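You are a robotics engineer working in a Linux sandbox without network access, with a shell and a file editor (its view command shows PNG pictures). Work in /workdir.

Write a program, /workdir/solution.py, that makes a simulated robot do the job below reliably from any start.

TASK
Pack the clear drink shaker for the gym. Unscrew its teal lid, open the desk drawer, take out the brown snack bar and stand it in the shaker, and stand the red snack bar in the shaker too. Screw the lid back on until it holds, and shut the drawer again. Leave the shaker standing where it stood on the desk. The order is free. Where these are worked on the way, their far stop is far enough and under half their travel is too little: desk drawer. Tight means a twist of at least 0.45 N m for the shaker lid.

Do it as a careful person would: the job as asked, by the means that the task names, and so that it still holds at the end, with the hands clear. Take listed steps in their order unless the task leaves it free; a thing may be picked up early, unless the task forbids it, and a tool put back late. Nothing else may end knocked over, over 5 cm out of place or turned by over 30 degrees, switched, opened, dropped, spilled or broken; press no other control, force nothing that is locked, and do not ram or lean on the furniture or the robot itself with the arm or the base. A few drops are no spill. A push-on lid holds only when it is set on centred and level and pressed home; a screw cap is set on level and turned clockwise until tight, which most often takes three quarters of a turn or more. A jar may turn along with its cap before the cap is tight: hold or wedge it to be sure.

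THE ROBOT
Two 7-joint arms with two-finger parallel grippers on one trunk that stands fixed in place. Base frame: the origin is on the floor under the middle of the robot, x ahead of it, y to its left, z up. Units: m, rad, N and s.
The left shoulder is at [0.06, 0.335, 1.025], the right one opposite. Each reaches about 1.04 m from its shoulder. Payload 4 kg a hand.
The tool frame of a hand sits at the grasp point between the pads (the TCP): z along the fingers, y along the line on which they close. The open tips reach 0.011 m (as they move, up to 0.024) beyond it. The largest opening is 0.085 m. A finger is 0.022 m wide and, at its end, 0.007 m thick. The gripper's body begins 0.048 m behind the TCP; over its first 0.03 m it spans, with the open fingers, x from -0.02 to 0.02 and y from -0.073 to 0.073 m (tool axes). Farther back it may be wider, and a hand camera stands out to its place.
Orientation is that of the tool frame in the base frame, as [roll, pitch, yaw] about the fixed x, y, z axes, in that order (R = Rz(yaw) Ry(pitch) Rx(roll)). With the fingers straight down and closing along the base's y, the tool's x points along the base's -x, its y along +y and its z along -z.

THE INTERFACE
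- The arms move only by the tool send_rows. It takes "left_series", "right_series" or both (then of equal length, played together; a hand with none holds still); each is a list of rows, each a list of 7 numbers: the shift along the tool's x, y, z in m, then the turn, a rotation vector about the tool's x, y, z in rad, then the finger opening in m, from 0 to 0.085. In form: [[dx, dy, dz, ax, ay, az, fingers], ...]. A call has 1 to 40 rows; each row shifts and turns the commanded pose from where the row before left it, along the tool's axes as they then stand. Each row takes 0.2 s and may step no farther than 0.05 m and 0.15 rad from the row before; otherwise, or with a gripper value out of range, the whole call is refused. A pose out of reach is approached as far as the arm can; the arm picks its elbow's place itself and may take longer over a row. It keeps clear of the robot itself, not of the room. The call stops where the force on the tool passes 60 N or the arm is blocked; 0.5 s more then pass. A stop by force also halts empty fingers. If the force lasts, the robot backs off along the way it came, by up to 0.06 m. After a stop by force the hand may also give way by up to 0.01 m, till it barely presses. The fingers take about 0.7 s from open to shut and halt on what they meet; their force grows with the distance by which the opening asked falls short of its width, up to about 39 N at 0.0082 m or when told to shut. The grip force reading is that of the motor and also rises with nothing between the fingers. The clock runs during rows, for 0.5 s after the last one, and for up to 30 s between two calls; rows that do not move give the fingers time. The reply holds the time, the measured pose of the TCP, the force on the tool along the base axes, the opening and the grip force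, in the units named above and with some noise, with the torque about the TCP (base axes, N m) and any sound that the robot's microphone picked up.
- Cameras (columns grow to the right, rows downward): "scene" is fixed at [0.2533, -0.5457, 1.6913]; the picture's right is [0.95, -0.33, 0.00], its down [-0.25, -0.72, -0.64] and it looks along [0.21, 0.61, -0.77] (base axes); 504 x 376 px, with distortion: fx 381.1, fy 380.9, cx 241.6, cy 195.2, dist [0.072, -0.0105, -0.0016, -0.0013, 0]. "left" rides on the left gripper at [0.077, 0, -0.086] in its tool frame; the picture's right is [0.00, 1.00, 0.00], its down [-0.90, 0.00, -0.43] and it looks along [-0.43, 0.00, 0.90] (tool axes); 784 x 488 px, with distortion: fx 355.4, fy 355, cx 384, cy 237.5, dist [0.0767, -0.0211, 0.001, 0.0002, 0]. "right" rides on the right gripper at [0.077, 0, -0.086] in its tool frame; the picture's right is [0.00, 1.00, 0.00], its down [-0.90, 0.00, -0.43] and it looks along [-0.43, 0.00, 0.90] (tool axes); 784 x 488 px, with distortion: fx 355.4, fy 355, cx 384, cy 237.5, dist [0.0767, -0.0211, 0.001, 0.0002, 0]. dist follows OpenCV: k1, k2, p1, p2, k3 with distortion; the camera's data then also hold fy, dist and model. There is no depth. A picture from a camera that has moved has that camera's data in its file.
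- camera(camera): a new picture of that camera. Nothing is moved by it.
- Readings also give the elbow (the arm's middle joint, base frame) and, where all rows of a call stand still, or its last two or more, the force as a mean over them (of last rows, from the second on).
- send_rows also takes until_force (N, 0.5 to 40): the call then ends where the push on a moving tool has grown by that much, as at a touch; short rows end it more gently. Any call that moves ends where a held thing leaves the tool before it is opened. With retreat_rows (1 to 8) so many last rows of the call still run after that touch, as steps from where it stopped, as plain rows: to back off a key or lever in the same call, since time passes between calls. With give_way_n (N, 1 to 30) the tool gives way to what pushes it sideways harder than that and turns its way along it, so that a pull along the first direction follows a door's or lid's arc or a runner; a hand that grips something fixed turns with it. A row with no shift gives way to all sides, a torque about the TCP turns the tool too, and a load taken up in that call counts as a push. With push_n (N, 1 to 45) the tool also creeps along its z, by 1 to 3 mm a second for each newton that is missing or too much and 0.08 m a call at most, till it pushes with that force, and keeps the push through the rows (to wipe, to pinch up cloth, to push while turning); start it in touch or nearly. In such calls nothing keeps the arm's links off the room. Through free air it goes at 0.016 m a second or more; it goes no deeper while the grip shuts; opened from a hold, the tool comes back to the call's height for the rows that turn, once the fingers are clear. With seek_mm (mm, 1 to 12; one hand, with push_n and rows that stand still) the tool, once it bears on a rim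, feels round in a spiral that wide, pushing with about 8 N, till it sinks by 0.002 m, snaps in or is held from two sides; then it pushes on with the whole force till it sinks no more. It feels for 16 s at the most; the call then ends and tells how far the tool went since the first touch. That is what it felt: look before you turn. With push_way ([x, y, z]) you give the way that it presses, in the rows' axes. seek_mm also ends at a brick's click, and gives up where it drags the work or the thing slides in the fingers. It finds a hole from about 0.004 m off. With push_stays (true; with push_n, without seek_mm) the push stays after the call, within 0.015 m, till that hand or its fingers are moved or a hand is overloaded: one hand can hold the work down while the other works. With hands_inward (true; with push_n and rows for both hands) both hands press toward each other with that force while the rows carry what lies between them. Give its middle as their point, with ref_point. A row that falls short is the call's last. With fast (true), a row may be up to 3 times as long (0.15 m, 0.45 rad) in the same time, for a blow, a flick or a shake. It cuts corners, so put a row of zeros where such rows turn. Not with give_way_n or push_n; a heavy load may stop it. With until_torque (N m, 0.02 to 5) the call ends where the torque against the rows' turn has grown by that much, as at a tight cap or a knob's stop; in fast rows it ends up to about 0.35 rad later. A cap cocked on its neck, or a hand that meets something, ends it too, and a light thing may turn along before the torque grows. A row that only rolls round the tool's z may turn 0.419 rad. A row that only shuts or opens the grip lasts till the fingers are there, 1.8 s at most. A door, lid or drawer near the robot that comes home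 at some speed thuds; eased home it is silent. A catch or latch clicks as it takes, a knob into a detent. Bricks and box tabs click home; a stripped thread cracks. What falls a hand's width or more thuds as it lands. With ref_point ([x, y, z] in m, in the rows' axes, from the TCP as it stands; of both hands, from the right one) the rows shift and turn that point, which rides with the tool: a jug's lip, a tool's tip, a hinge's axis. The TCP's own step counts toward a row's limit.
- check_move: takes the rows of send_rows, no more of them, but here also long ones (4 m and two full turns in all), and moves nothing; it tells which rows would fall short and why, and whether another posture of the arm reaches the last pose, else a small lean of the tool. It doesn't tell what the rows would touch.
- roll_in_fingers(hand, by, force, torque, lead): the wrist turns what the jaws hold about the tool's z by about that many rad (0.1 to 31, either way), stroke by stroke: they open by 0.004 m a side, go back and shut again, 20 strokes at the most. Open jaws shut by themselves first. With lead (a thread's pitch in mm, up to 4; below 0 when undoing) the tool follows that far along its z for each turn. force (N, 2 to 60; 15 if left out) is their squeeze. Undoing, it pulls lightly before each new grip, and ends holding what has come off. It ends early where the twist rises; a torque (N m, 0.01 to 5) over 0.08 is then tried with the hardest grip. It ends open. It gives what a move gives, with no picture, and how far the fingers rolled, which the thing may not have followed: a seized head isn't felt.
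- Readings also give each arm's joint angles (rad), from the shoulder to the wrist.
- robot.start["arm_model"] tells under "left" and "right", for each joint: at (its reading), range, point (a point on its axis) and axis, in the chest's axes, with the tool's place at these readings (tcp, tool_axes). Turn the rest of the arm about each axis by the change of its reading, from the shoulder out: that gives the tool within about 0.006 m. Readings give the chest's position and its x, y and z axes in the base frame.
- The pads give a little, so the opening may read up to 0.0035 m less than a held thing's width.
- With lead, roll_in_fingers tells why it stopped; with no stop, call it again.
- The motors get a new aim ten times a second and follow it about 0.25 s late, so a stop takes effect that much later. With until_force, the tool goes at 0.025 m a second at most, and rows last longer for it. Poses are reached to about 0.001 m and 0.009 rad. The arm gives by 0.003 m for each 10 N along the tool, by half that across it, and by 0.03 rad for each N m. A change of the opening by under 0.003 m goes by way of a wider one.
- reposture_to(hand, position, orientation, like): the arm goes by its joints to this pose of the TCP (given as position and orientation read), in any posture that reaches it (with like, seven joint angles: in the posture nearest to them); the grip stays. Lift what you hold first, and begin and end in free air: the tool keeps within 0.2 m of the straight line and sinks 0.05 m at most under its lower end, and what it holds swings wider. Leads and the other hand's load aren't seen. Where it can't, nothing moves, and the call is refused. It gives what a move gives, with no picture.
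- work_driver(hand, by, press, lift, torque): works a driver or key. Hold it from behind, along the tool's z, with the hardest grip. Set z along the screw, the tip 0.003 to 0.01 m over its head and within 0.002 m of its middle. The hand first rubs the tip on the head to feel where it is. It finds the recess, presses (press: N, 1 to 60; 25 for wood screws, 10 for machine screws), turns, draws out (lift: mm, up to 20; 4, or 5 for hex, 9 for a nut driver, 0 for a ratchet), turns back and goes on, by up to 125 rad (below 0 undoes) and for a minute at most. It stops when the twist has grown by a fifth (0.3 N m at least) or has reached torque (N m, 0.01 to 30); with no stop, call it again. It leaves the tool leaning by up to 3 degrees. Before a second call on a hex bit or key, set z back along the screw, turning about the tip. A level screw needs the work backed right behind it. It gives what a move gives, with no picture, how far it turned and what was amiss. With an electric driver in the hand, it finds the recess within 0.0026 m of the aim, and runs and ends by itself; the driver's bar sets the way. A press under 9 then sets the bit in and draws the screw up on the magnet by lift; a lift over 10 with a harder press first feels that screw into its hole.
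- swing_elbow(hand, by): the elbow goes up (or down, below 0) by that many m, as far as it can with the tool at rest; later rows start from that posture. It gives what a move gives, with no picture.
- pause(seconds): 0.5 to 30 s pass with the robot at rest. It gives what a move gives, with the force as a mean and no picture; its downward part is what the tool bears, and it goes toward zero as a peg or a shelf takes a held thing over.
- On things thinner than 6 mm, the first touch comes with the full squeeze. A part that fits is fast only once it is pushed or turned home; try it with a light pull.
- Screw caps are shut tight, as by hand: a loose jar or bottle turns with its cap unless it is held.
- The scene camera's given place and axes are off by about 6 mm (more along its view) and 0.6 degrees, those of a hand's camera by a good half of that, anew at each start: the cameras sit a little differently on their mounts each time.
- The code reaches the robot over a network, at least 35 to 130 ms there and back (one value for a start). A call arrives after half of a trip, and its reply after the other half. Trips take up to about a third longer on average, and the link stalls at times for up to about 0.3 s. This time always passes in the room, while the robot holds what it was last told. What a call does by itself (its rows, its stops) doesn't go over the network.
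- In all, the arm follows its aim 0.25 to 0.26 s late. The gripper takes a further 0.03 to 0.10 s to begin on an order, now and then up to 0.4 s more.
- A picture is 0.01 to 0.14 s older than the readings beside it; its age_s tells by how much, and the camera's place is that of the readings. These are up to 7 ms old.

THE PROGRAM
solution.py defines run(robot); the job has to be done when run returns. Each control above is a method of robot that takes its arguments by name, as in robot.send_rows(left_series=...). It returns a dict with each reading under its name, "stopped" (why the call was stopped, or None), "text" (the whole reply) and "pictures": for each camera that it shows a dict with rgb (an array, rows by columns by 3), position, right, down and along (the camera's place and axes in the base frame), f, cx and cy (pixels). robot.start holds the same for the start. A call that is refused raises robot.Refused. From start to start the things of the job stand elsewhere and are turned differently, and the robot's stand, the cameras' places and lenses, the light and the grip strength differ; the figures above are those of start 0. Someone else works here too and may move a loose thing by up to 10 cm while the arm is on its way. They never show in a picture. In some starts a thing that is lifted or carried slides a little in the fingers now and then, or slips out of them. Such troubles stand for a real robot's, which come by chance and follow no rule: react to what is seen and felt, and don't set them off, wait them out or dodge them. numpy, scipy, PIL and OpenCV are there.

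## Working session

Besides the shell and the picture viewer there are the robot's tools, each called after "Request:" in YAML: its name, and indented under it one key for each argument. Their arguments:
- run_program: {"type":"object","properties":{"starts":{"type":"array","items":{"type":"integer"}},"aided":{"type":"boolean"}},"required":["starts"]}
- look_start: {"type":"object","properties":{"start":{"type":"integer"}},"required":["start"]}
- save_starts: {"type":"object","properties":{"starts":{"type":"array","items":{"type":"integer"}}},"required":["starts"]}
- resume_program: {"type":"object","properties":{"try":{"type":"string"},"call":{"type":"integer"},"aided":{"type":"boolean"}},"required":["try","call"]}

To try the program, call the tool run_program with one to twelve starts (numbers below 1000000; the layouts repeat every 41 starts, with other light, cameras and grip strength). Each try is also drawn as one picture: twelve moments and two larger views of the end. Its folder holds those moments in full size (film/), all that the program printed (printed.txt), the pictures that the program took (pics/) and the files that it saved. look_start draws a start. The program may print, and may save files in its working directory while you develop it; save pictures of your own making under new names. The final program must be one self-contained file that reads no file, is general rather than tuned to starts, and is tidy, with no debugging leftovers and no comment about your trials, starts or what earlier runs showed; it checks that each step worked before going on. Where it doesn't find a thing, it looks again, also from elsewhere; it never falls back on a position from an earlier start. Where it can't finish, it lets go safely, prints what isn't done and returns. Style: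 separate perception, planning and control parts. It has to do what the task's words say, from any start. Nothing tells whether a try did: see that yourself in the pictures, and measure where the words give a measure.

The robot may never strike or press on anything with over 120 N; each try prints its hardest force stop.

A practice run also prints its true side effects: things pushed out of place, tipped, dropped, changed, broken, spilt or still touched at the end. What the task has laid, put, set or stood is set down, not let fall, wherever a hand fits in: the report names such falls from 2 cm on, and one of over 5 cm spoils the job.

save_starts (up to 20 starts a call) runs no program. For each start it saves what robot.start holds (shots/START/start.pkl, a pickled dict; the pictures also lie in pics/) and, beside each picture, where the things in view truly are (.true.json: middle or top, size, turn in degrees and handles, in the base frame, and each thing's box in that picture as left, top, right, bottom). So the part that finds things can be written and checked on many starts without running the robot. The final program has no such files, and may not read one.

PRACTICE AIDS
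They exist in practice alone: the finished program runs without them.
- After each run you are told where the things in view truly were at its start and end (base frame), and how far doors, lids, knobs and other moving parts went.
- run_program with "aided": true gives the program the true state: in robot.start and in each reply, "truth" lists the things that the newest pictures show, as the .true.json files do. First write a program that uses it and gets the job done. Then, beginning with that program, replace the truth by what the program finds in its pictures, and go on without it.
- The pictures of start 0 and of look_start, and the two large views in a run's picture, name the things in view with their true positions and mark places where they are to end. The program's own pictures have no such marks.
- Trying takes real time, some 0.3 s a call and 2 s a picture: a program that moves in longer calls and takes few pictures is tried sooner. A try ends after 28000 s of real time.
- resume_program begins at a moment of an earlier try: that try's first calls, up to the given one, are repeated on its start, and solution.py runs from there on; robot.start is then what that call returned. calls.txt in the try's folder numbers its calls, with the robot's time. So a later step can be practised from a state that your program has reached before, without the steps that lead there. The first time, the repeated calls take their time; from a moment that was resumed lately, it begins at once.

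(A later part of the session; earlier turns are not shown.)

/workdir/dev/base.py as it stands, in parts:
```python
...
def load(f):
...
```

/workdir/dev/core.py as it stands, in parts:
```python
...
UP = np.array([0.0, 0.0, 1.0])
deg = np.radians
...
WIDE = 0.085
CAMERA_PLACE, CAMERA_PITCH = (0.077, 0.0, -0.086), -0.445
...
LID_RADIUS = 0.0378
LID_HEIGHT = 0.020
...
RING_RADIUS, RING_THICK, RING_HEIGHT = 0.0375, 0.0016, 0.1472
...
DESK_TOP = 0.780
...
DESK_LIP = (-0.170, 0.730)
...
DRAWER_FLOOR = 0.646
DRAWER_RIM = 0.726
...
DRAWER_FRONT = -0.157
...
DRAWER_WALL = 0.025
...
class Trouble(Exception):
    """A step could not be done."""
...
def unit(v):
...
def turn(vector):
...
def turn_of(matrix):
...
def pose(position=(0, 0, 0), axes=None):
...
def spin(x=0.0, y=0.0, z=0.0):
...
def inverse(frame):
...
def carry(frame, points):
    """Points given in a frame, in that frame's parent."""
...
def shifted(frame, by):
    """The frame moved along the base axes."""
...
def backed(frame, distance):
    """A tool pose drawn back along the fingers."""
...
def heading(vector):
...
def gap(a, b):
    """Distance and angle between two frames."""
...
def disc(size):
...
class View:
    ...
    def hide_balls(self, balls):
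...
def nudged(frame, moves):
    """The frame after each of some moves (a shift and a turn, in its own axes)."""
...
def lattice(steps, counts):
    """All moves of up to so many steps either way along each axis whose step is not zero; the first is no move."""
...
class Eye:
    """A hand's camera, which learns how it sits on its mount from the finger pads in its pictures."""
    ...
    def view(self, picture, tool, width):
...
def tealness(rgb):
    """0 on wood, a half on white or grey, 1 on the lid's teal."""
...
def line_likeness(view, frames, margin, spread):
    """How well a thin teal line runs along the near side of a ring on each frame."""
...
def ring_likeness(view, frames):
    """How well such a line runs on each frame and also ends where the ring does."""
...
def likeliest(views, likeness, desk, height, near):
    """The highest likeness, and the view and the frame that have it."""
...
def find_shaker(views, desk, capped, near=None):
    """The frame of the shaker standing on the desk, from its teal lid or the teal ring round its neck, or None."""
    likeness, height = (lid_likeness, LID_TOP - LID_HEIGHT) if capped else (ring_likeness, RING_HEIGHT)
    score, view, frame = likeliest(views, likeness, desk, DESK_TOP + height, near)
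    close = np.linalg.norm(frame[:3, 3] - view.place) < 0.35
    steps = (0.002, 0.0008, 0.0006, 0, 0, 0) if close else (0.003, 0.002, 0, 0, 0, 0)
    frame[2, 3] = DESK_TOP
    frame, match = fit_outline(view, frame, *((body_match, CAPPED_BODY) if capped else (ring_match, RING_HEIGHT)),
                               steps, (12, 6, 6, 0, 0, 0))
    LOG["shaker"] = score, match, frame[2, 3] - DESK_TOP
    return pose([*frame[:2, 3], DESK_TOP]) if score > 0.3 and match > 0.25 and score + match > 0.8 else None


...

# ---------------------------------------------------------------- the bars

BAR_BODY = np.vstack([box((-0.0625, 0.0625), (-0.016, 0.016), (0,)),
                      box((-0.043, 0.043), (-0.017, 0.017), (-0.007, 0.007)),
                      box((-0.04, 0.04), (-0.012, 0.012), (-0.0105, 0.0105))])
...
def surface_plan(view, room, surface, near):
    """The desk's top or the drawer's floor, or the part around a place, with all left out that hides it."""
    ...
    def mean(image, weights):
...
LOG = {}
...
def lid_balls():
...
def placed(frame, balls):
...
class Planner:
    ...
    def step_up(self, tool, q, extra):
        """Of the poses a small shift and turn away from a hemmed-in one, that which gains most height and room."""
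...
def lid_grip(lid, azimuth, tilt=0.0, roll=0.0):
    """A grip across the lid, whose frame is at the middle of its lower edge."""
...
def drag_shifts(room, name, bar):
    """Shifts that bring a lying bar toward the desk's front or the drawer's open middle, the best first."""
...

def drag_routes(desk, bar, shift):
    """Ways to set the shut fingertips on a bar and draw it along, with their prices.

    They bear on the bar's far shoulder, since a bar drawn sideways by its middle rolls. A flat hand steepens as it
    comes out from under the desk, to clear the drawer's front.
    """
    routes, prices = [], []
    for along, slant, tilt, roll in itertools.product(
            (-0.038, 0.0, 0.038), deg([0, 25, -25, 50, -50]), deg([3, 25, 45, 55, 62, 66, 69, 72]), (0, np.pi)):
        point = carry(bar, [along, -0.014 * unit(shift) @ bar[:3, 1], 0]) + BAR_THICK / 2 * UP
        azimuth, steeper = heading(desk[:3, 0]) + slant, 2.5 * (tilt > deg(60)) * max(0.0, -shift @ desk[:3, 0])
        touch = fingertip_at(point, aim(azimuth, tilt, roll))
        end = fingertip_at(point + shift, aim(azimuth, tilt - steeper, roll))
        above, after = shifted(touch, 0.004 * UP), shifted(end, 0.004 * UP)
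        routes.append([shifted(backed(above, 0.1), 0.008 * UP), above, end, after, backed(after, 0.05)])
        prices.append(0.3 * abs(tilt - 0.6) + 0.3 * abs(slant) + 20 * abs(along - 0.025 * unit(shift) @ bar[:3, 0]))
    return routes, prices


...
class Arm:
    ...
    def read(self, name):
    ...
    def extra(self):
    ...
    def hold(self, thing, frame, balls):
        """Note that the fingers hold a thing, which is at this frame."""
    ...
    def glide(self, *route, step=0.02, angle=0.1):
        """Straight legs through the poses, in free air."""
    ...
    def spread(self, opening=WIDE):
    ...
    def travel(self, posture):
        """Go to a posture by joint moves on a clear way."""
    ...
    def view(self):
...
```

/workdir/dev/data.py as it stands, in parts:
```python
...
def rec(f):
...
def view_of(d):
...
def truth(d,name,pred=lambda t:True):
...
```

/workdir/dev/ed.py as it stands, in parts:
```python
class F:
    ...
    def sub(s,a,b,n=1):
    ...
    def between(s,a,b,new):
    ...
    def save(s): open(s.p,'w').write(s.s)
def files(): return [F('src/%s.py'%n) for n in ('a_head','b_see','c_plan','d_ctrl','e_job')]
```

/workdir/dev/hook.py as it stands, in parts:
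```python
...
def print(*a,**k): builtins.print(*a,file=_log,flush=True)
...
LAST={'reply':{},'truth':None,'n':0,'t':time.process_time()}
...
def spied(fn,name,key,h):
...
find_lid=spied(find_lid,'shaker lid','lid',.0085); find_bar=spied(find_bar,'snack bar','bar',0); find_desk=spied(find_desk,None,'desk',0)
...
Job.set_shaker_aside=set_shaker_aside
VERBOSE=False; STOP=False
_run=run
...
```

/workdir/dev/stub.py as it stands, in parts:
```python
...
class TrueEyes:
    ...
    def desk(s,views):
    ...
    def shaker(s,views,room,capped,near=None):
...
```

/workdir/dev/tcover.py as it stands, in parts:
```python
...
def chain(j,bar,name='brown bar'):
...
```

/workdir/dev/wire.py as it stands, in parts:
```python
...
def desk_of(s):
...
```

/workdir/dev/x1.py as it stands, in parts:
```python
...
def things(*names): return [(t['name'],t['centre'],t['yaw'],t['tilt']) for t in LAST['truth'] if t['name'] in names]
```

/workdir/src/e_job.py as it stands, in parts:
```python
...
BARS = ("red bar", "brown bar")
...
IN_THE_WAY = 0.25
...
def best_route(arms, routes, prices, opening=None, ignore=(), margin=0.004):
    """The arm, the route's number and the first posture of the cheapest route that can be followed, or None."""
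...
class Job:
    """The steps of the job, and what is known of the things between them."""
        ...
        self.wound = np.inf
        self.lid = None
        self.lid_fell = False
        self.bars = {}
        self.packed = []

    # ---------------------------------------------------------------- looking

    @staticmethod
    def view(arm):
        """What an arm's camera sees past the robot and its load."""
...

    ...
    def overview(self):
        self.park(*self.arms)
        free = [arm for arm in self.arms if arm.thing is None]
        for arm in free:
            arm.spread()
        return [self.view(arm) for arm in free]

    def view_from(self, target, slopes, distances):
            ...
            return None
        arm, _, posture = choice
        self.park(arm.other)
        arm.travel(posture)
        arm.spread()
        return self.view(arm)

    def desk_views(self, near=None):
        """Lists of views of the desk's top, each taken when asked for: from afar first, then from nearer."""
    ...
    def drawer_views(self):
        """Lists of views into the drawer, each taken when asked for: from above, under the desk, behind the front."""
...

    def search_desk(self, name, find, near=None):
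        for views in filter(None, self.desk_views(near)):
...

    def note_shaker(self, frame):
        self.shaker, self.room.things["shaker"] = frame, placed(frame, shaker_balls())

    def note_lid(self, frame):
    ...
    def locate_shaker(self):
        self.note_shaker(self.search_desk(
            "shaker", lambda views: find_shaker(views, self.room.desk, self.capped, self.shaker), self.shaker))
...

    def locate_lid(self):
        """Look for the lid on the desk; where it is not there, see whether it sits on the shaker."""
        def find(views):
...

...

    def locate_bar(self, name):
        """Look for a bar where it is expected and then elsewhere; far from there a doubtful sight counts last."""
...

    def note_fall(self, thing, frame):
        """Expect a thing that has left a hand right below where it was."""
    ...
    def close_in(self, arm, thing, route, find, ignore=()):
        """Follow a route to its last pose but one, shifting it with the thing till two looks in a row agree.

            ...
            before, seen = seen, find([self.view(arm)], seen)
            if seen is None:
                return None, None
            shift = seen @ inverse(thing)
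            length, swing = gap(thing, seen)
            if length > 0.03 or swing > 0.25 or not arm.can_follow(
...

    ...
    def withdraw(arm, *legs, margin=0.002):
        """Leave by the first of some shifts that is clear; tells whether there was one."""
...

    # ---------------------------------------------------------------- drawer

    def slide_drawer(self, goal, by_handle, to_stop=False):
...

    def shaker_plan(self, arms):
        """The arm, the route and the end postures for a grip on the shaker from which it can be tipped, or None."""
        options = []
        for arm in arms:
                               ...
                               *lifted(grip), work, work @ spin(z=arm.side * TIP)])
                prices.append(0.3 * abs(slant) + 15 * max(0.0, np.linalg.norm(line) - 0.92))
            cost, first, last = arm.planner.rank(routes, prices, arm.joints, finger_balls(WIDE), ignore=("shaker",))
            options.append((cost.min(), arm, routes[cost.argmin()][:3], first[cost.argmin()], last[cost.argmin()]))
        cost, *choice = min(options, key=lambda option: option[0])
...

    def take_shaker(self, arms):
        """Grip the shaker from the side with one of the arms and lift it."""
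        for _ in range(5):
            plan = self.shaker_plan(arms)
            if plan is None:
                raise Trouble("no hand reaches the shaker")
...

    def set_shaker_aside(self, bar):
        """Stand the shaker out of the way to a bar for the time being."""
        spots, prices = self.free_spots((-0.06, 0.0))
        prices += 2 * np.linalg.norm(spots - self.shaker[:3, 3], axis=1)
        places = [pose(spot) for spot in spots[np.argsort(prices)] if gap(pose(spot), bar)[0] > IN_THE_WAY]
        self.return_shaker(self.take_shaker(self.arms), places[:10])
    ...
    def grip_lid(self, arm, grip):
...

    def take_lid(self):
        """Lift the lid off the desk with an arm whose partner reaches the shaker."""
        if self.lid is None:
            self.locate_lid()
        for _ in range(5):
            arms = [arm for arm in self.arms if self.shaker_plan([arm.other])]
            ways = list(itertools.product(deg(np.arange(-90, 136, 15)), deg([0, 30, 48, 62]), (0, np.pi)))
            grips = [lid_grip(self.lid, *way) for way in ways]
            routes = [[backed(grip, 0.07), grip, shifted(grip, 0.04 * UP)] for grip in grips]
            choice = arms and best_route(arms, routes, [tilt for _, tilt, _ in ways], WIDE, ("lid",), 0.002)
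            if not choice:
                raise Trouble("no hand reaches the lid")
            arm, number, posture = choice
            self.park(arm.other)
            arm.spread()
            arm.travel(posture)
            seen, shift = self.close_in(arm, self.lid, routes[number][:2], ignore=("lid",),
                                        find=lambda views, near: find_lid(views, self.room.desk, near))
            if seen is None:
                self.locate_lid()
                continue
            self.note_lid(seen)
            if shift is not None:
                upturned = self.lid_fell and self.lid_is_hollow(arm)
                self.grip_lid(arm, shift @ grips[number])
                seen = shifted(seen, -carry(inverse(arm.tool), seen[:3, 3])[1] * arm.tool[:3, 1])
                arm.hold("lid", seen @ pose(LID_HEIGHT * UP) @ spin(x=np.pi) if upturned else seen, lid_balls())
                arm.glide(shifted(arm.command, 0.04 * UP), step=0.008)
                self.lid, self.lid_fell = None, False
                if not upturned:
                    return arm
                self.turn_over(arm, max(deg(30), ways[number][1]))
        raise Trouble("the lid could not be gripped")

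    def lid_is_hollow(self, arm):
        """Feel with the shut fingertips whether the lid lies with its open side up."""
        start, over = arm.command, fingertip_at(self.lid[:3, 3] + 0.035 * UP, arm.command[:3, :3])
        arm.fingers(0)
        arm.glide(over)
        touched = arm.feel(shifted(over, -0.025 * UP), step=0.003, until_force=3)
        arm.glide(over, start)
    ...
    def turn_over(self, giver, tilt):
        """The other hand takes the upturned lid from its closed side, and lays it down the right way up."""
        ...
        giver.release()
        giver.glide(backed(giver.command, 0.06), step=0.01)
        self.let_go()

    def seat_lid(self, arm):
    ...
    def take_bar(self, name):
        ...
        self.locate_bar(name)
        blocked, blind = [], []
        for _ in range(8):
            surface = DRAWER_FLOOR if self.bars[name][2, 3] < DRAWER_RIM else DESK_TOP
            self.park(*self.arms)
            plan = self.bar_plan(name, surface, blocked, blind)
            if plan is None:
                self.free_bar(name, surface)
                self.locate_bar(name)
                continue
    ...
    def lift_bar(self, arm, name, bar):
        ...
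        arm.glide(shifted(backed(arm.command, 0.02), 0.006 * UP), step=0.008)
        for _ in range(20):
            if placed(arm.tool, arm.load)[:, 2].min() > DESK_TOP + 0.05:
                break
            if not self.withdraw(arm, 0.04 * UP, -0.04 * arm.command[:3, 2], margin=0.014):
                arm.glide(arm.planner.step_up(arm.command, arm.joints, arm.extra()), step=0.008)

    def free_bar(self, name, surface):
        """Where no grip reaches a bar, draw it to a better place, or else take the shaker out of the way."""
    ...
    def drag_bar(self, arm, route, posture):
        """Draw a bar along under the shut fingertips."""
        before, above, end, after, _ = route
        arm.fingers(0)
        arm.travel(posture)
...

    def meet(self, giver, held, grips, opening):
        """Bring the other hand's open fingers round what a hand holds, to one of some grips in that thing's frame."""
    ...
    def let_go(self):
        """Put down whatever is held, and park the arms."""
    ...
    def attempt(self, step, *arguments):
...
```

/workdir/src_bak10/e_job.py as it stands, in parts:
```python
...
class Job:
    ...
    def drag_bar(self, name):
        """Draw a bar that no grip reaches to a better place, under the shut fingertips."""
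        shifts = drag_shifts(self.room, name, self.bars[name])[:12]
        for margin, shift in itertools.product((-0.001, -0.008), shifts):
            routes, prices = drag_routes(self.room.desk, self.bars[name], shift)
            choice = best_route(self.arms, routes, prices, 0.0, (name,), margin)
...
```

View /tmp/m.png

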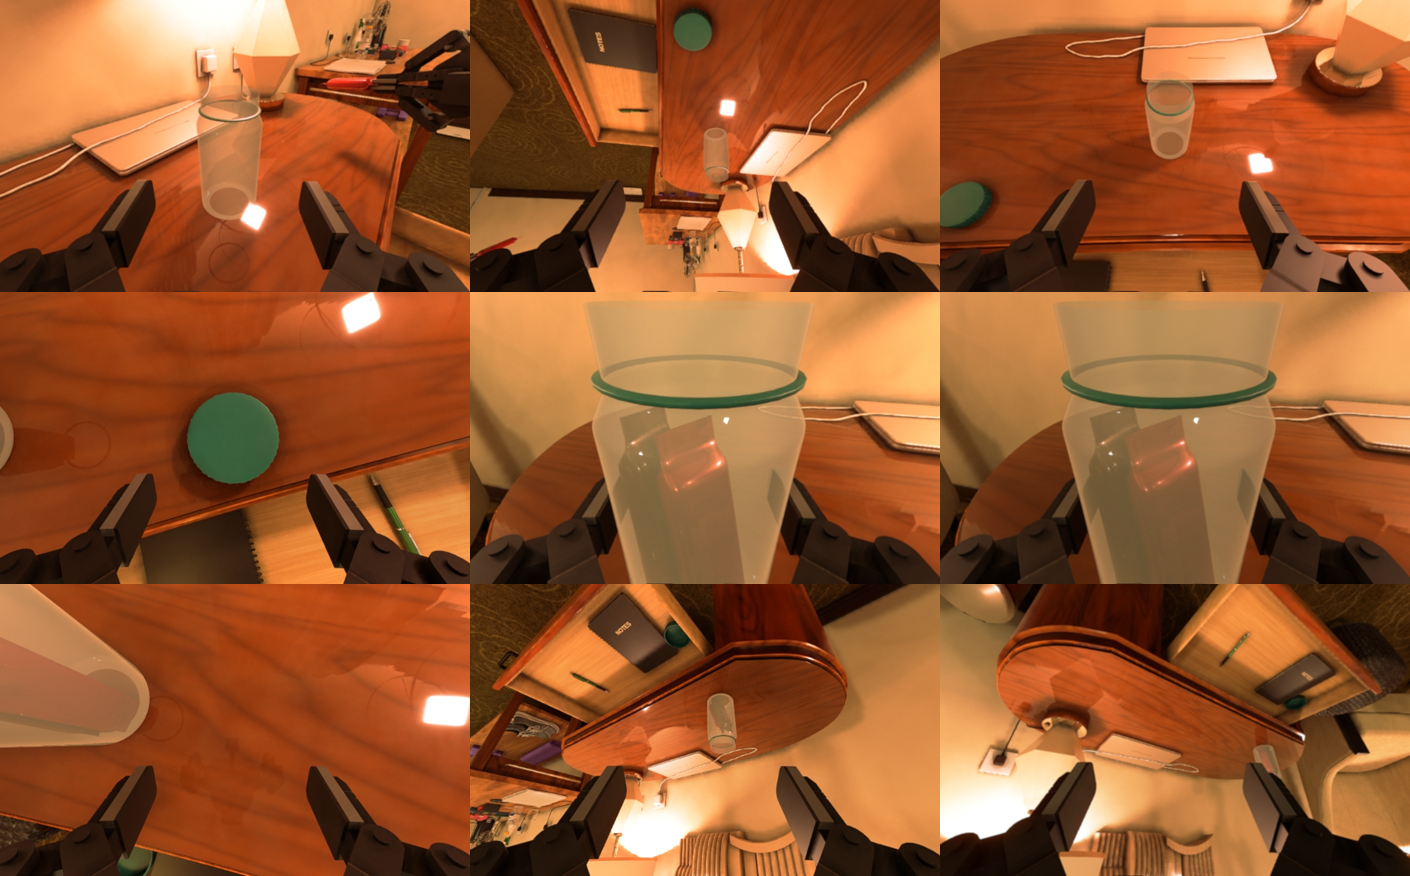

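```bash
cd /workdir; grep -E 'SLID . lid|lid left' runs/0[3-6]*/log.txt | grep -v Trouble | sed 's/runs.//; s/.log.txt//' | cut -c1-150 | tail -50; echo; ls -d runs/0[3-6]*/log.txt | wc -l
```

```text
037_start102:372    SLID r lid (4.5 -0.2 -10.5) tilt 6 cap/put_lid_on F [ 0.1 -0.6 -0.1] [0.3 0.4 0.1]
037_start102:373    SLID r lid (2.8 0.0 -15.3) tilt 8 cap/put_lid_on F [-0.2 -0.1 -0.3] [0.  0.7 1.2]
037_start102:387    SLID r lid (2.6 -0.1 -22.7) tilt 7 put_lid_on/present F [0.5 0.  0.4] [ 0.3 -0.3 -1.6]
037_start102:429    SLID r lid (3.1 -0.1 -25.9) tilt 8 let_go/put_down F [-0.4 -0.1  0. ] [-0.5 -0.6 -0.1]
037_start105:332    SLID r lid (0.6 -0.6 -3.1) tilt 0 put_lid_on/present F [-0.2  0.6  0. ] [ 0.9  0.  -1.4]
042_start111:95    SLID r lid (0.1 -0.6 -5.4) tilt 0 let_go/put_down F [ 0.1 -0.6 -0.7] [-0.1  0.6 -0.2]
042_start112:80    SLID r lid (-1.0 -0.0 -4.3) tilt 44 uncap/let_go F [ 0.5  0.1 -0.5] [-0.5  0.1 -0.7]
042_start112:96    SLID r lid (-0.7 0.1 -8.4) tilt 6 let_go/put_down F [ 0.3 -0.4  0. ] [-0.6  0.2 -0.2]
042_start115:98    SLID r lid (-0.2 0.9 -5.7) tilt 41 let_go/put_down F [-0.2 -0.9  0.1] [-0.4  0.5  0.5]
042_start116:288    SLID r lid (0.9 -0.5 -3.9) tilt 48 cap/put_lid_on F [-1.8 -0.1 -0.4] [ 0.   0.  -0.7]
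043_start111:101    SLID r lid (1.7 0.5 -5.8) tilt 16 stand_by/stand_by F [-0.8 -0.6  1. ] [-0.3 -1.  -0.4]
043_start111:116    SLID r lid (1.2 -0.2 -8.5) tilt 2 let_go/put_down F [-0.6 -0.1  0.3] [0.6 0.1 0.3]
043_start112:93    SLID r lid (-1.0 0.9 -3.9) tilt 2 let_go/put_down F [-1.3  0.2  0. ] [-0.2  0.7 -0.1]
043_start127:330    SLID l lid (1.0 -0.3 -7.5) tilt 20 put_lid_on/present F [-0.3  0.  -0.3] [-0.8  1.  -2.4]
055_start346:99    SLID l lid (0.6 0.4 -2.8) tilt 2 let_go/put_down F [-0.8 -0.3 -0.1] [0.1 0.4 0.1]
055_start346:365    SLID r lid (-2.3 0.5 -3.6) tilt 19 put_lid_on/present F [-1.4 -0.2 -0.8] [-0.1 -1.2 -2.3]
058_start358:360    SLID l lid (1.3 0.2 -3.2) tilt 0 put_lid_on/present F [ 0.2  0.2 -0.6] [-0.2  0.2 -1.8]
058_start359:301    SLID r lid (-1.5 -0.0 -1.2) tilt 32 put_lid_on/present F [0.  0.2 0.3] [-0.4  0.3 -2.2]
058_start362:87    SLID r lid (-1.6 0.6 -1.5) tilt 1 stand_by/stand_by F [-0.1  1.   1. ] [-0.4  0.4 -1.7]
059_start352:306    SLID r lid (1.9 -0.3 -10.7) tilt 3 put_lid_on/present F [-1.  -0.1 -0.7] [-0.5  0.4 -2.8]
059_start352:380    SLID r lid (0.7 -0.3 -7.9) tilt 4 put_lid_on/present F [ 1.4 -0.2 -0.2] [-0.4 -0.5 -2.2]
059_start352:383    SLID r lid (0.7 -0.1 -10.6) tilt 7 put_lid_on/seat_lid F [-0.2 -0.2 -0.7] [ 0.4 -0.2 -2. ]
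060_start18:469    SLID r lid (-2.1 0.3 1.0) tilt 11 put_lid_on/present F [-0.1  0.7  0.8] [ 0.   1.  -2.3]
060_start352:439    SLID r lid (1.0 0.3 -4.0) tilt 8 put_lid_on/present F [ 0.5 -0.4  0.6] [-0.4 -0.2 -1.5]

96
```

```bash
cd /workdir; ./build; cp final_v2.py solution.py; cd dev; cat > x21.py <<'E'
from data import *
import core
from wire import desk_of
def pic(f):
    p=json.load(open(f[:-4]+'.json')); p['rgb']=cv2.imread(f)[:,:,::-1].copy(); return p
def vw(f):
    p=pic(f); R=np.array([p[n] for n in ('right','down','along')]).T; C=np.array([[0,1,0],[-.9026,0,-.4305],[-.4305,0,.9026]]).T
    A=turn(turn_of(R@C.T)); tool=pose(np.array(p['position'])-A@CAMERA_PLACE,A); return Eye().view(p,tool,WIDE),tool
if __name__=='__main__':
  for n in (182,206,229,253,277,192,196):
    v,tool=vw(f'/workdir/runs/062_start481/pics/{n}_left.png'); near=pose([.861,.234,.78])
    F=find_shaker([v],desk_of(481%41),False,near); s,_,fr=likeliest([v],ring_likeness,desk_of(30),DESK_TOP+RING_HEIGHT,near)
    T=pose([.861,.234,DESK_TOP+RING_HEIGHT])@spin(z=heading(near[:3,3]-v.place)); Ts=nudged(T,lattice((.001,.001,.0005,0,0,0),4))
    print(n,None if F is None else F[:2,3],np.round(core.LOG['shaker'],3),fr[:3,3],'true line %.2f ring %.2f'%(line_likeness(v,Ts,.005,72).max(),ring_likeness(v,Ts).max()))
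E
python x21.py
```

```text
182 None [ 0.261  0.588 -0.001] [0.8674 0.2291 0.9257] true line 0.34 ring 0.27
206 None [ 0.217  0.573 -0.002] [0.8674 0.2291 0.9257] true line 0.29 ring 0.23
229 None [ 0.215  0.579 -0.001] [0.8674 0.2291 0.9257] true line 0.28 ring 0.23
253 None [ 0.229  0.566 -0.002] [0.8674 0.2291 0.9257] true line 0.27 ring 0.21
277 None [ 0.259  0.558 -0.001] [0.8674 0.2291 0.9257] true line 0.32 ring 0.25
192 None [0.033 0.032 0.   ] [0.8355 0.4009 0.9272] true line 0.00 ring 0.00
196 [0.8607 0.2282] [0.853 0.779 0.004] [0.8674 0.2333 0.9257] true line 0.96 ring 0.93
```

```bash
cd /workdir; cp -r src src_bak11; grep -h 'see find_shaker' runs/0[3-6]*/log.txt | grep -E 'None|ERR' | awk -F'[][]' '{split($2,a," "); if (a[2]>0.3) print}' | cut -c1-110 | head -20; cd dev; cat > e53.py <<'E'
from ed import *
a,b,c,d,e=files()
b.sub('''    return pose([*frame[:2, 3], DESK_TOP]) if score > 0.3 and match > 0.25 and score + match > 0.8 else None
''','''    found = score > 0.15 if match > 0.5 else match > 0.25 and score + match > 0.8
    return pose([*frame[:2, 3], DESK_TOP]) if found else None
''')
b.sub('''

# ---------------------------------------------------------------- the bars
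''','''

def find_lid_in_drawer(views, room):
    """The frame of the lid lying in the drawer, either side up, from the teal disc that it shows; or None."""
    options = [(0.3, None)]
    for view in views:
        plan = surface_plan(view, room, DRAWER_FLOOR, None)
        shape = np.float32(disc(2 * LID_RADIUS / plan.pitch))
        vote = np.float32(np.tanh(10 * (tealness(plan.rgb) - 0.5)) * plan.clear)
        share = cv2.filter2D(vote, -1, shape / shape.sum(), borderType=cv2.BORDER_CONSTANT)
        middle = carry(plan.frame, plan.spots[share > share.max() - 0.06].mean(0))
        options.append((share.max(), pose([*middle[:2], DRAWER_FLOOR])))
    LOG["lid"] = options[-1][0]
    return max(options, key=lambda option: option[0])[1]


# ---------------------------------------------------------------- the bars
''')
c.sub('''def drag_routes(desk, bar, shift):
    """Ways to set the shut fingertips on a bar and draw it along, with their prices.

    They bear on the bar's far shoulder,''','''def lid_shift(room, lid):
    """The shift that brings a fallen lid into the open part of the drawer, or toward the desk's front."""
    place = carry(inverse(room.desk), lid[:3, 3])
    front, back = DRAWER_FRONT + DRAWER_WALL - room.pulled, DESK_LIP[0]
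    middle, half = (((front + back) / 2, 0.0), (0.03, 0.25)) if place[2] < DRAWER_RIM else ((-0.06, 0.0), (0.03, 0.3))
    shift = room.desk[:3, :2] @ (np.clip(place[:2] - middle, np.negative(half), half) + middle - place[:2])
    return shift / max(1.0, np.linalg.norm(shift) / 0.085)


def drag_routes(desk, thing, shift, alongs):
    """Ways to set the shut fingertips on a flat thing, so far along it, and draw it away; with their prices.

    They bear on the thing's far shoulder,''')
c.sub("            (-0.038, 0.0, 0.038), deg([0, 25,","            alongs, deg([0, 25,")
c.sub("point = carry(bar, [along, -0.014 * unit(shift) @ bar[:3, 1], 0])","point = carry(thing, [along, -0.014 * unit(shift) @ thing[:3, 1], 0])")
c.sub("0.025 * unit(shift) @ bar[:3, 0]))","0.025 * unit(shift) @ thing[:3, 0]))")
# looking again leaves a loaded arm where it waits
e.sub('''        self.park(*self.arms)
        free = [arm for arm in self.arms if arm.thing is None]
        for arm in free:
            arm.spread()
        return [self.view(arm) for arm in free]
''','''        free = self.free_arms()
        self.park(*free)
        for arm in free:
            arm.spread()
        return [self.view(arm) for arm in free]
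''')
e.sub('''        free = [arm for arm in self.arms if arm.thing is None]
        turns''','''        free = self.free_arms()
        turns''')
e.sub('''        arm, _, posture = choice
        self.park(arm.other)
''','''        arm, _, posture = choice
        if arm.other in free:
            self.park(arm.other)
''')
e.sub('''    @staticmethod
    def park(''','''    def free_arms(self):
        return [arm for arm in self.arms if arm.thing is None]

    @staticmethod
    def park(''')
e.between('''        """Look for the lid on the desk; where it is not there''','''    def locate_bar(''','''        """Look for the lid on the desk and in the drawer; where it is in neither, see whether it sits on the shaker."""
        sights = [self.desk_views(self.lid), self.drawer_views() if self.room.pulled > 0.1 else ()]
        in_drawer = self.lid is not None and self.lid[2, 3] < DRAWER_RIM
        for views in filter(None, itertools.chain(*sights[::-1 if in_drawer else 1])):
            for view in views:
                view.hide_balls(self.room.things["shaker"] * [1, 1, 1, 1.3])
            for found in (find_lid_in_drawer(views, self.room), find_lid(views, self.room.desk)):
                if found is not None:
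                    return self.note_lid(found)
        self.lid = None
        self.room.things.pop("lid", None)
        self.capped = find_shaker(self.overview(), self.room.desk, True, self.shaker) is not None
        raise Trouble("the lid is not to be seen")

''')
e.between('''    def search_desk(''','''    def note_shaker(''','')
e.between('''        self.note_shaker(self.search_desk(''','''    def locate_lid(''','''        for views in filter(None, self.desk_views(self.shaker)):
            found = find_shaker(views, self.room.desk, self.capped, self.shaker)
            if found is not None:
                self.room.surveyed = True
                return self.note_shaker(found)
        raise Trouble("the shaker is not to be seen")

''')
e.sub('''    def shaker_plan(self, arms):
        """The arm, the route and the end postures for a grip on the shaker from which it can be tipped, or None."""
''','''    def shaker_plan(self, arms, blind=()):
        """The arm, the route and the end postures for a grip on the shaker from which it can be tipped, or None.

        It keeps away from the blind headings, from which the shaker was not seen.
        """
''')
e.sub('''15 * max(0.0, np.linalg.norm(line) - 0.92))
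''','''15 * max(0.0, np.linalg.norm(line) - 0.92)
                              + sum(abs(heading(line) + slant - other) < deg(10) for other in blind))
''')
e.sub('''        for _ in range(5):
            plan = self.shaker_plan(arms)
''','''        blind = []
        for _ in range(5):
            plan = self.shaker_plan(arms, blind)
''')
e.sub('''            if seen is None:
                self.locate_shaker()
''','''            if seen is None:
                blind.append(heading(route[-1][:3, 2]))
                self.locate_shaker()
''')
e.sub('''    def set_shaker_aside(self, bar):
        """Stand the shaker out of the way to a bar for the time being."""''','''    def hinders(self, thing):
        """Whether the shaker stands near a thing on the desk."""
        return thing[2, 3] > DRAWER_RIM and gap(thing, self.shaker)[0] < IN_THE_WAY

    def set_shaker_aside(self, thing):
        """Stand the shaker out of the way to a thing for the time being."""''')
e.sub("if gap(pose(spot), bar)[0] > IN_THE_WAY]","if gap(pose(spot), thing)[0] > IN_THE_WAY]")
e.between('''    def take_lid(self):''','''    def lid_is_hollow(''','''    def take_lid(self):
        """Lift the lid off the desk with an arm whose partner reaches the shaker; a fallen lid is laid there first."""
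        if self.lid is None or self.lid_fell:
            self.locate_lid()
        for _ in range(8):
            in_drawer = self.lid[2, 3] < DRAWER_RIM
            suited = [arm for arm in self.arms if self.shaker_plan([arm.other])]
            arms = self.arms if self.lid_fell or in_drawer else suited
            ways = list(itertools.product(deg(np.arange(-90, 136, 15)), deg([0, 30, 48, 62]), (0, np.pi)))
            grips = [lid_grip(self.lid, *way) for way in ways]
            routes = [[backed(grip, 0.12 if in_drawer else 0.07), grip, shifted(grip, 0.04 * UP)] for grip in grips]
            choice = arms and best_route(arms, routes, [tilt for _, tilt, _ in ways], WIDE, ("lid",), 0.002)
            if not choice:
                self.clear_way("lid", shifted(self.lid, LID_HEIGHT / 2 * UP), [lid_shift(self.room, self.lid)], (0.0,))
                self.locate_lid()
                continue
            arm, number, posture = choice
            upturned = self.pick_lid(arm, routes[number][:2], posture, in_drawer)
            if arm.thing is None:
                continue
            if upturned:
                self.turn_over(arm, max(deg(30), ways[number][1]))
            elif arm in suited and not in_drawer:
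                return arm
            self.let_go()
        raise Trouble("the lid could not be gripped")

    def pick_lid(self, arm, route, posture, in_drawer):
        """Close in on the lid and lift it, unless it proves to lie elsewhere; tells whether it was felt to be upturned."""
        def find(views, near):
            return find_lid_in_drawer(views, self.room) if in_drawer else find_lid(views, self.room.desk, near)

        self.park(arm.other)
        arm.spread()
        arm.travel(posture)
        seen, shift = self.close_in(arm, self.lid, route, find, ignore=("lid",))
        if seen is None:
            self.locate_lid()
            return False
        self.note_lid(seen)
        if shift is None:
            return False
        upturned = self.lid_fell and not in_drawer and self.lid_is_hollow(arm)
        self.grip_lid(arm, shift @ route[-1])
        seen = shifted(seen, -carry(inverse(arm.tool), seen[:3, 3])[1] * arm.tool[:3, 1])
        arm.hold("lid", seen @ pose(LID_HEIGHT * UP) @ spin(x=np.pi) if upturned else seen, lid_balls())
        arm.glide(shifted(arm.command, 0.04 * UP), step=0.008)
        self.lid, self.lid_fell = None, in_drawer
        if in_drawer:
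            self.lift_clear(arm)
        return upturned

''')
e.sub('''        giver.glide(backed(giver.command, 0.06), step=0.01)
        self.let_go()
''','''        giver.glide(backed(giver.command, 0.06), step=0.01)
''')
LIFT='''        for _ in range(20):
            if placed(arm.tool, arm.load)[:, 2].min() > DESK_TOP + 0.05:
                break
            if not self.withdraw(arm, 0.04 * UP, -0.04 * arm.command[:3, 2], margin=0.014):
                arm.glide(arm.planner.step_up(arm.command, arm.joints, arm.extra()), step=0.008)
'''
e.sub(LIFT,"        self.lift_clear(arm)\n")
s=open('/workdir/src/e_job.py').read(); DRAG=s[s.index("        before, above, end, after, _ = route\n"):s.index("    def meet(")]
e.between("    def free_bar(","    def meet(","")
e.sub('''                self.free_bar(name, surface)
''','''                shifts = drag_shifts(self.room, name, self.bars[name])[:12]
                self.clear_way(name, self.bars[name], shifts, (-0.038, 0.0, 0.038))
''')
e.sub('''    # ---------------------------------------------------------------- drawer
''','''    def lift_clear(self, arm):
        """Raise what a hand holds till it is above the desk's top."""
'''+LIFT+'''
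    def clear_way(self, name, thing, shifts, alongs):
        """Where no grip reaches a thing, draw it by one of some shifts, or else take the shaker out of the way."""
        hindered = self.hinders(thing)
        for margin, shift in itertools.product((0.004,) if hindered else (-0.001, -0.008), shifts):
            if np.linalg.norm(shift) > 0.01:
                routes, prices = drag_routes(self.room.desk, thing, shift, alongs)
                choice = best_route(self.arms, routes, prices, 0.0, (name,), margin)
                if choice:
                    arm, number, posture = choice
                    return self.drag(arm, routes[number], posture)
        if not hindered:
            raise Trouble(f"no hand reaches the {name}")
        self.set_shaker_aside(thing)

    def drag(self, arm, route, posture):
        """Draw a thing along under the shut fingertips."""
'''+DRAG+'''    # ---------------------------------------------------------------- drawer
''')
b.save(); c.save(); e.save()
E
cat ed.py; python e53.py && cat > res.py <<'E'

find_lid_in_drawer=spied(find_lid_in_drawer,'shaker lid','lid',.0085)
def _run(robot):
    j=LAST['job']=Job(robot); j.room.desk=pose([.845,.009,0])@spin(z=DESK_YAW); j.room.pulled=.3; j.room.surveyed=True
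    j.capped=False; j.packed=list(BARS); j.note_shaker(pose([.799,.288,.78])); j.home=j.shaker
    j.note_fall('lid',pose([.8,.2,.9])); j.overview()
    print([(t['name'],carry(inverse(j.room.desk),t['centre']).round(3),t['tilt']) for t in LAST['truth']])
    j.attempt(j.cap)
E
cd ..; Y=$(cd dev; python -c "
from wire import *
print(heading(desk_of(6)[:3,0]))"); sed -i "s/DESK_YAW/$Y/" dev/res.py; sed -i 's/^VERBOSE=False/VERBOSE=False/' dev/hook.py; ./build res; awk 'length>120{print FILENAME":"FNR": "length}' src/*.py; grep -n -B2 -A3 'def note_shaker\|def locate_lid\|def locate_bar\|def meet\|def lid_is_hollow' src/e_job.py | cut -c1-110
```

```text
278   see find_shaker take_shaker/close_in (5.9 -1.4 0.0) ERR [ 0.79  0.6  -0.  ] 
453   see find_shaker locate_shaker/search_desk None [0.24 0.5  0.  ] 
292   see find_shaker take_shaker/close_in (6.7 -2.6 0.0) ERR [ 0.75  0.64 -0.  ] 
class F:
    def __init__(s,p): s.p='/workdir/'+p; s.s=open(s.p).read()
    def __enter__(s): return s
    def __exit__(s,e,*a):
        if e is None: open(s.p,'w').write(s.s)
    def sub(s,a,b,n=1):
        assert s.s.count(a)>=1 and (n==0 or s.s.count(a)==n),(a,s.s.count(a)); s.s=s.s.replace(a,b)
    def between(s,a,b,new):
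        assert s.s.count(a)==1,(a,s.s.count(a))
        i=s.s.index(a); j=s.s.index(b,i+1) if b else len(s.s); s.s=s.s[:i]+new+s.s[j:]

    def save(s): open(s.p,'w').write(s.s)
def files(): return [F('src/%s.py'%n) for n in ('a_head','b_see','c_plan','d_ctrl','e_job')]
src/e_job.py:662: 123
126-            yield [view] if view else []
127-
128:    def note_shaker(self, frame):
129-        self.shaker, self.room.things["shaker"] = frame, placed(frame, shaker_balls())
130-
131-    def note_lid(self, frame):
--
145-        raise Trouble("the shaker is not to be seen")
146-
147:    def locate_lid(self):
148-        """Look for the lid on the desk and in the drawer; where it is in neither, see whether it sits on 
149-        sights = [self.desk_views(self.lid), self.drawer_views() if self.room.pulled > 0.1 else ()]
150-        in_drawer = self.lid is not None and self.lid[2, 3] < DRAWER_RIM
--
160-        raise Trouble("the lid is not to be seen")
161-
162:    def locate_bar(self, name):
163-        """Look for a bar where it is expected and then elsewhere; far from there a doubtful sight counts 
164-        last = self.bars.get(name)
165-        in_drawer = name == "brown bar" if last is None else last[2, 3] < DRAWER_RIM
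--
684-        return upturned
685-
686:    def lid_is_hollow(self, arm):
687-        """Feel with the shut fingertips whether the lid lies with its open side up."""
688-        start, over = arm.command, fingertip_at(self.lid[:3, 3] + 0.035 * UP, arm.command[:3, :3])
689-        arm.fingers(0)
--
865-        self.lift_clear(arm)
866-
867:    def meet(self, giver, held, grips, opening):
868-        """Bring the other hand's open fingers round what a hand holds, to one of some grips in that thing
869-        taker = giver.other
870-        ways = list(itertools.product(meeting_places(self.room.desk, self.shaker), -taker.side * deg([20, 
Traceback (most recent call last):
  File "<string>", line 3, in <module>
    print(heading(desk_of(6)[:3,0]))
          ^^^^^^^
NameError: name 'heading' is not defined
  File "solution.py", line 2562
    j=LAST['job']=Job(robot); j.room.desk=pose([.845,.009,0])@spin(z=); j.room.pulled=.3; j.room.surveyed=True
                                                                   ^^
SyntaxError: expected argument value expression
```

```bash
cd /workdir; Y=$(cd dev; python -c "
from core import *; from wire import desk_of
print(heading(desk_of(6)[:3,0]))"); sed -i "s/spin(z=)/spin(z=$Y)/" dev/res.py; sed -i 's/"""Close in on the lid and lift it, unless it proves to lie elsewhere; tells whether it was felt to be upturned."""/"""Close in on the lid and lift it, unless it proves to lie elsewhere; tells whether it felt upturned."""/' src/e_job.py; ./build res; F=$(grep -l '^453 .*find_shaker.*None .0.24' runs/0[3-6]*/log.txt); echo $F; cd dev; python - <<E
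from data import *
import core
d=rec(glob.glob('/workdir/$(dirname $F)/v453*.png')[0]); t=truth(d,'drink shaker'); print(t and (t['centre'],t['tilt']),d['capped'])
for f in sorted(glob.glob('/workdir/$(dirname $F)/v45[23]*.png')):
    d=rec(f); v=view_of(d); F=find_shaker([v],d['desk'],d['capped'],pose([*t['centre'][:2],.78]) if t else None); print(d['tag'],None if F is None else F[:2,3],core.LOG['shaker'])
E
python x21.py | cut -c1-50
```

```text
runs/055_start348/log.txt
([0.512, 0.764, 0.864], 0) True
055_348_452_l None (np.float32(0.0), np.float64(0.3000000118876519), np.float64(-0.004349999999999965))
055_348_453_r [0.5007 0.7723] (np.float32(0.24975704), np.float64(0.5004489405236225), np.float64(0.0))
182 [0.8645 0.2302] [ 0.261  0.588 -0.001] [0.8674
206 [0.8652 0.2303] [ 0.217  0.573 -0.002] [0.8674
229 [0.8645 0.2302] [ 0.215  0.579 -0.001] [0.8674
253 [0.865 0.23 ] [ 0.229  0.566 -0.002] [0.8674 0
277 [0.8639 0.23  ] [ 0.259  0.558 -0.001] [0.8674
192 None [0.033 0.032 0.   ] [0.8355 0.4009 0.9272
196 [0.8607 0.2282] [0.853 0.779 0.004] [0.8674 0.
```

Request:
resume_program:
  try: "062_start457"
  call: 387
  aided: true

```text
start 457: the program ran to its end; ended at 770 s after 0 calls; force stops 0; side effects: shaker/cap is still touched; picture: runs/063_start457/film.png
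truly, at the start (base frame, m): drink shaker middle [0.798, 0.286, 0.864], turned -83.0 degrees; desk drawer middle [0.845, 0.009, 0.661], slid to 0.0 (shut 0.0, open 0.3); snack bar middle [0.761, -0.206, 0.79], turned -151.0 degrees
truly, at the end (base frame, m): drink shaker middle [0.8, 0.29, 0.864], turned -71.0 degrees; desk drawer middle [0.545, 0.009, 0.661], slid to 0.3 (shut 0.0, open 0.3); snack bar middle [0.786, 0.302, 0.846], turned -108.0 degrees; snack bar middle [0.794, 0.278, 0.845], turned 77.0 degrees; shaker lid middle [0.43, 0.473, 1.173], turned -74.0 degrees
truly, parts that move: desk drawer slides from 0 (shut) to 300 (open) mm: 0 at the start, 0 to 300 on the way, 300 at the end; laptop lid turns from 0 (shut) to 125 (open) degrees: -0 at the start, -0 to -0 on the way, -0 at the end
```

```bash
cd /workdir; tail -20 runs/063_start457/log.txt; cat dev/res.py; wc -l src/*.py; cat build
```

```text
Traceback (most recent call last):
  File "solution.py", line 2556, in run
    try: _run(robot)
         ~~~~^^^^^^^
  File "solution.py", line 2562, in _run
    j=LAST['job']=Job(robot); j.room.desk=pose([.845,.009,0])@spin(z=-0.0); j.room.pulled=.3; j.room.surveyed=True
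                  ~~~^^^^^^^
  File "solution.py", line 1467, in __init__
    arm.eye.calibrate(robot.start["pictures"][arm.hand], arm.tool)
                      ~~~~~~~~~~~~~~~~~~~~~~~^^^^^^^^^^
KeyError: 'left'


find_lid_in_drawer=spied(find_lid_in_drawer,'shaker lid','lid',.0085)
def _run(robot):
    j=LAST['job']=Job(robot); j.room.desk=pose([.845,.009,0])@spin(z=-0.0); j.room.pulled=.3; j.room.surveyed=True
    j.capped=False; j.packed=list(BARS); j.note_shaker(pose([.799,.288,.78])); j.home=j.shaker
    j.note_fall('lid',pose([.8,.2,.9])); j.overview()
    print([(t['name'],carry(inverse(j.room.desk),t['centre']).round(3),t['tilt']) for t in LAST['truth']])
    j.attempt(j.cap)
   141 src/a_head.py
   596 src/b_see.py
   497 src/c_plan.py
   173 src/d_ctrl.py
  1024 src/e_job.py
  2431 total
#!/bin/bash
# build [stub] [extra files] : development build of solution.py
cd /workdir
if [ "$1" = final ]; then cat src/a_head.py src/b_see.py src/c_plan.py src/d_ctrl.py src/e_job.py | grep -v "^ *LOG" > solution.py; exit; fi
cat src/a_head.py $(ls src/b_see.py 2>/dev/null) src/c_plan.py src/d_ctrl.py src/e_job.py > dev/core.py
cat dev/core.py dev/hook.py $(for f in "$@"; do echo dev/$f.py; done) > solution.py
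python -m py_compile solution.py
```

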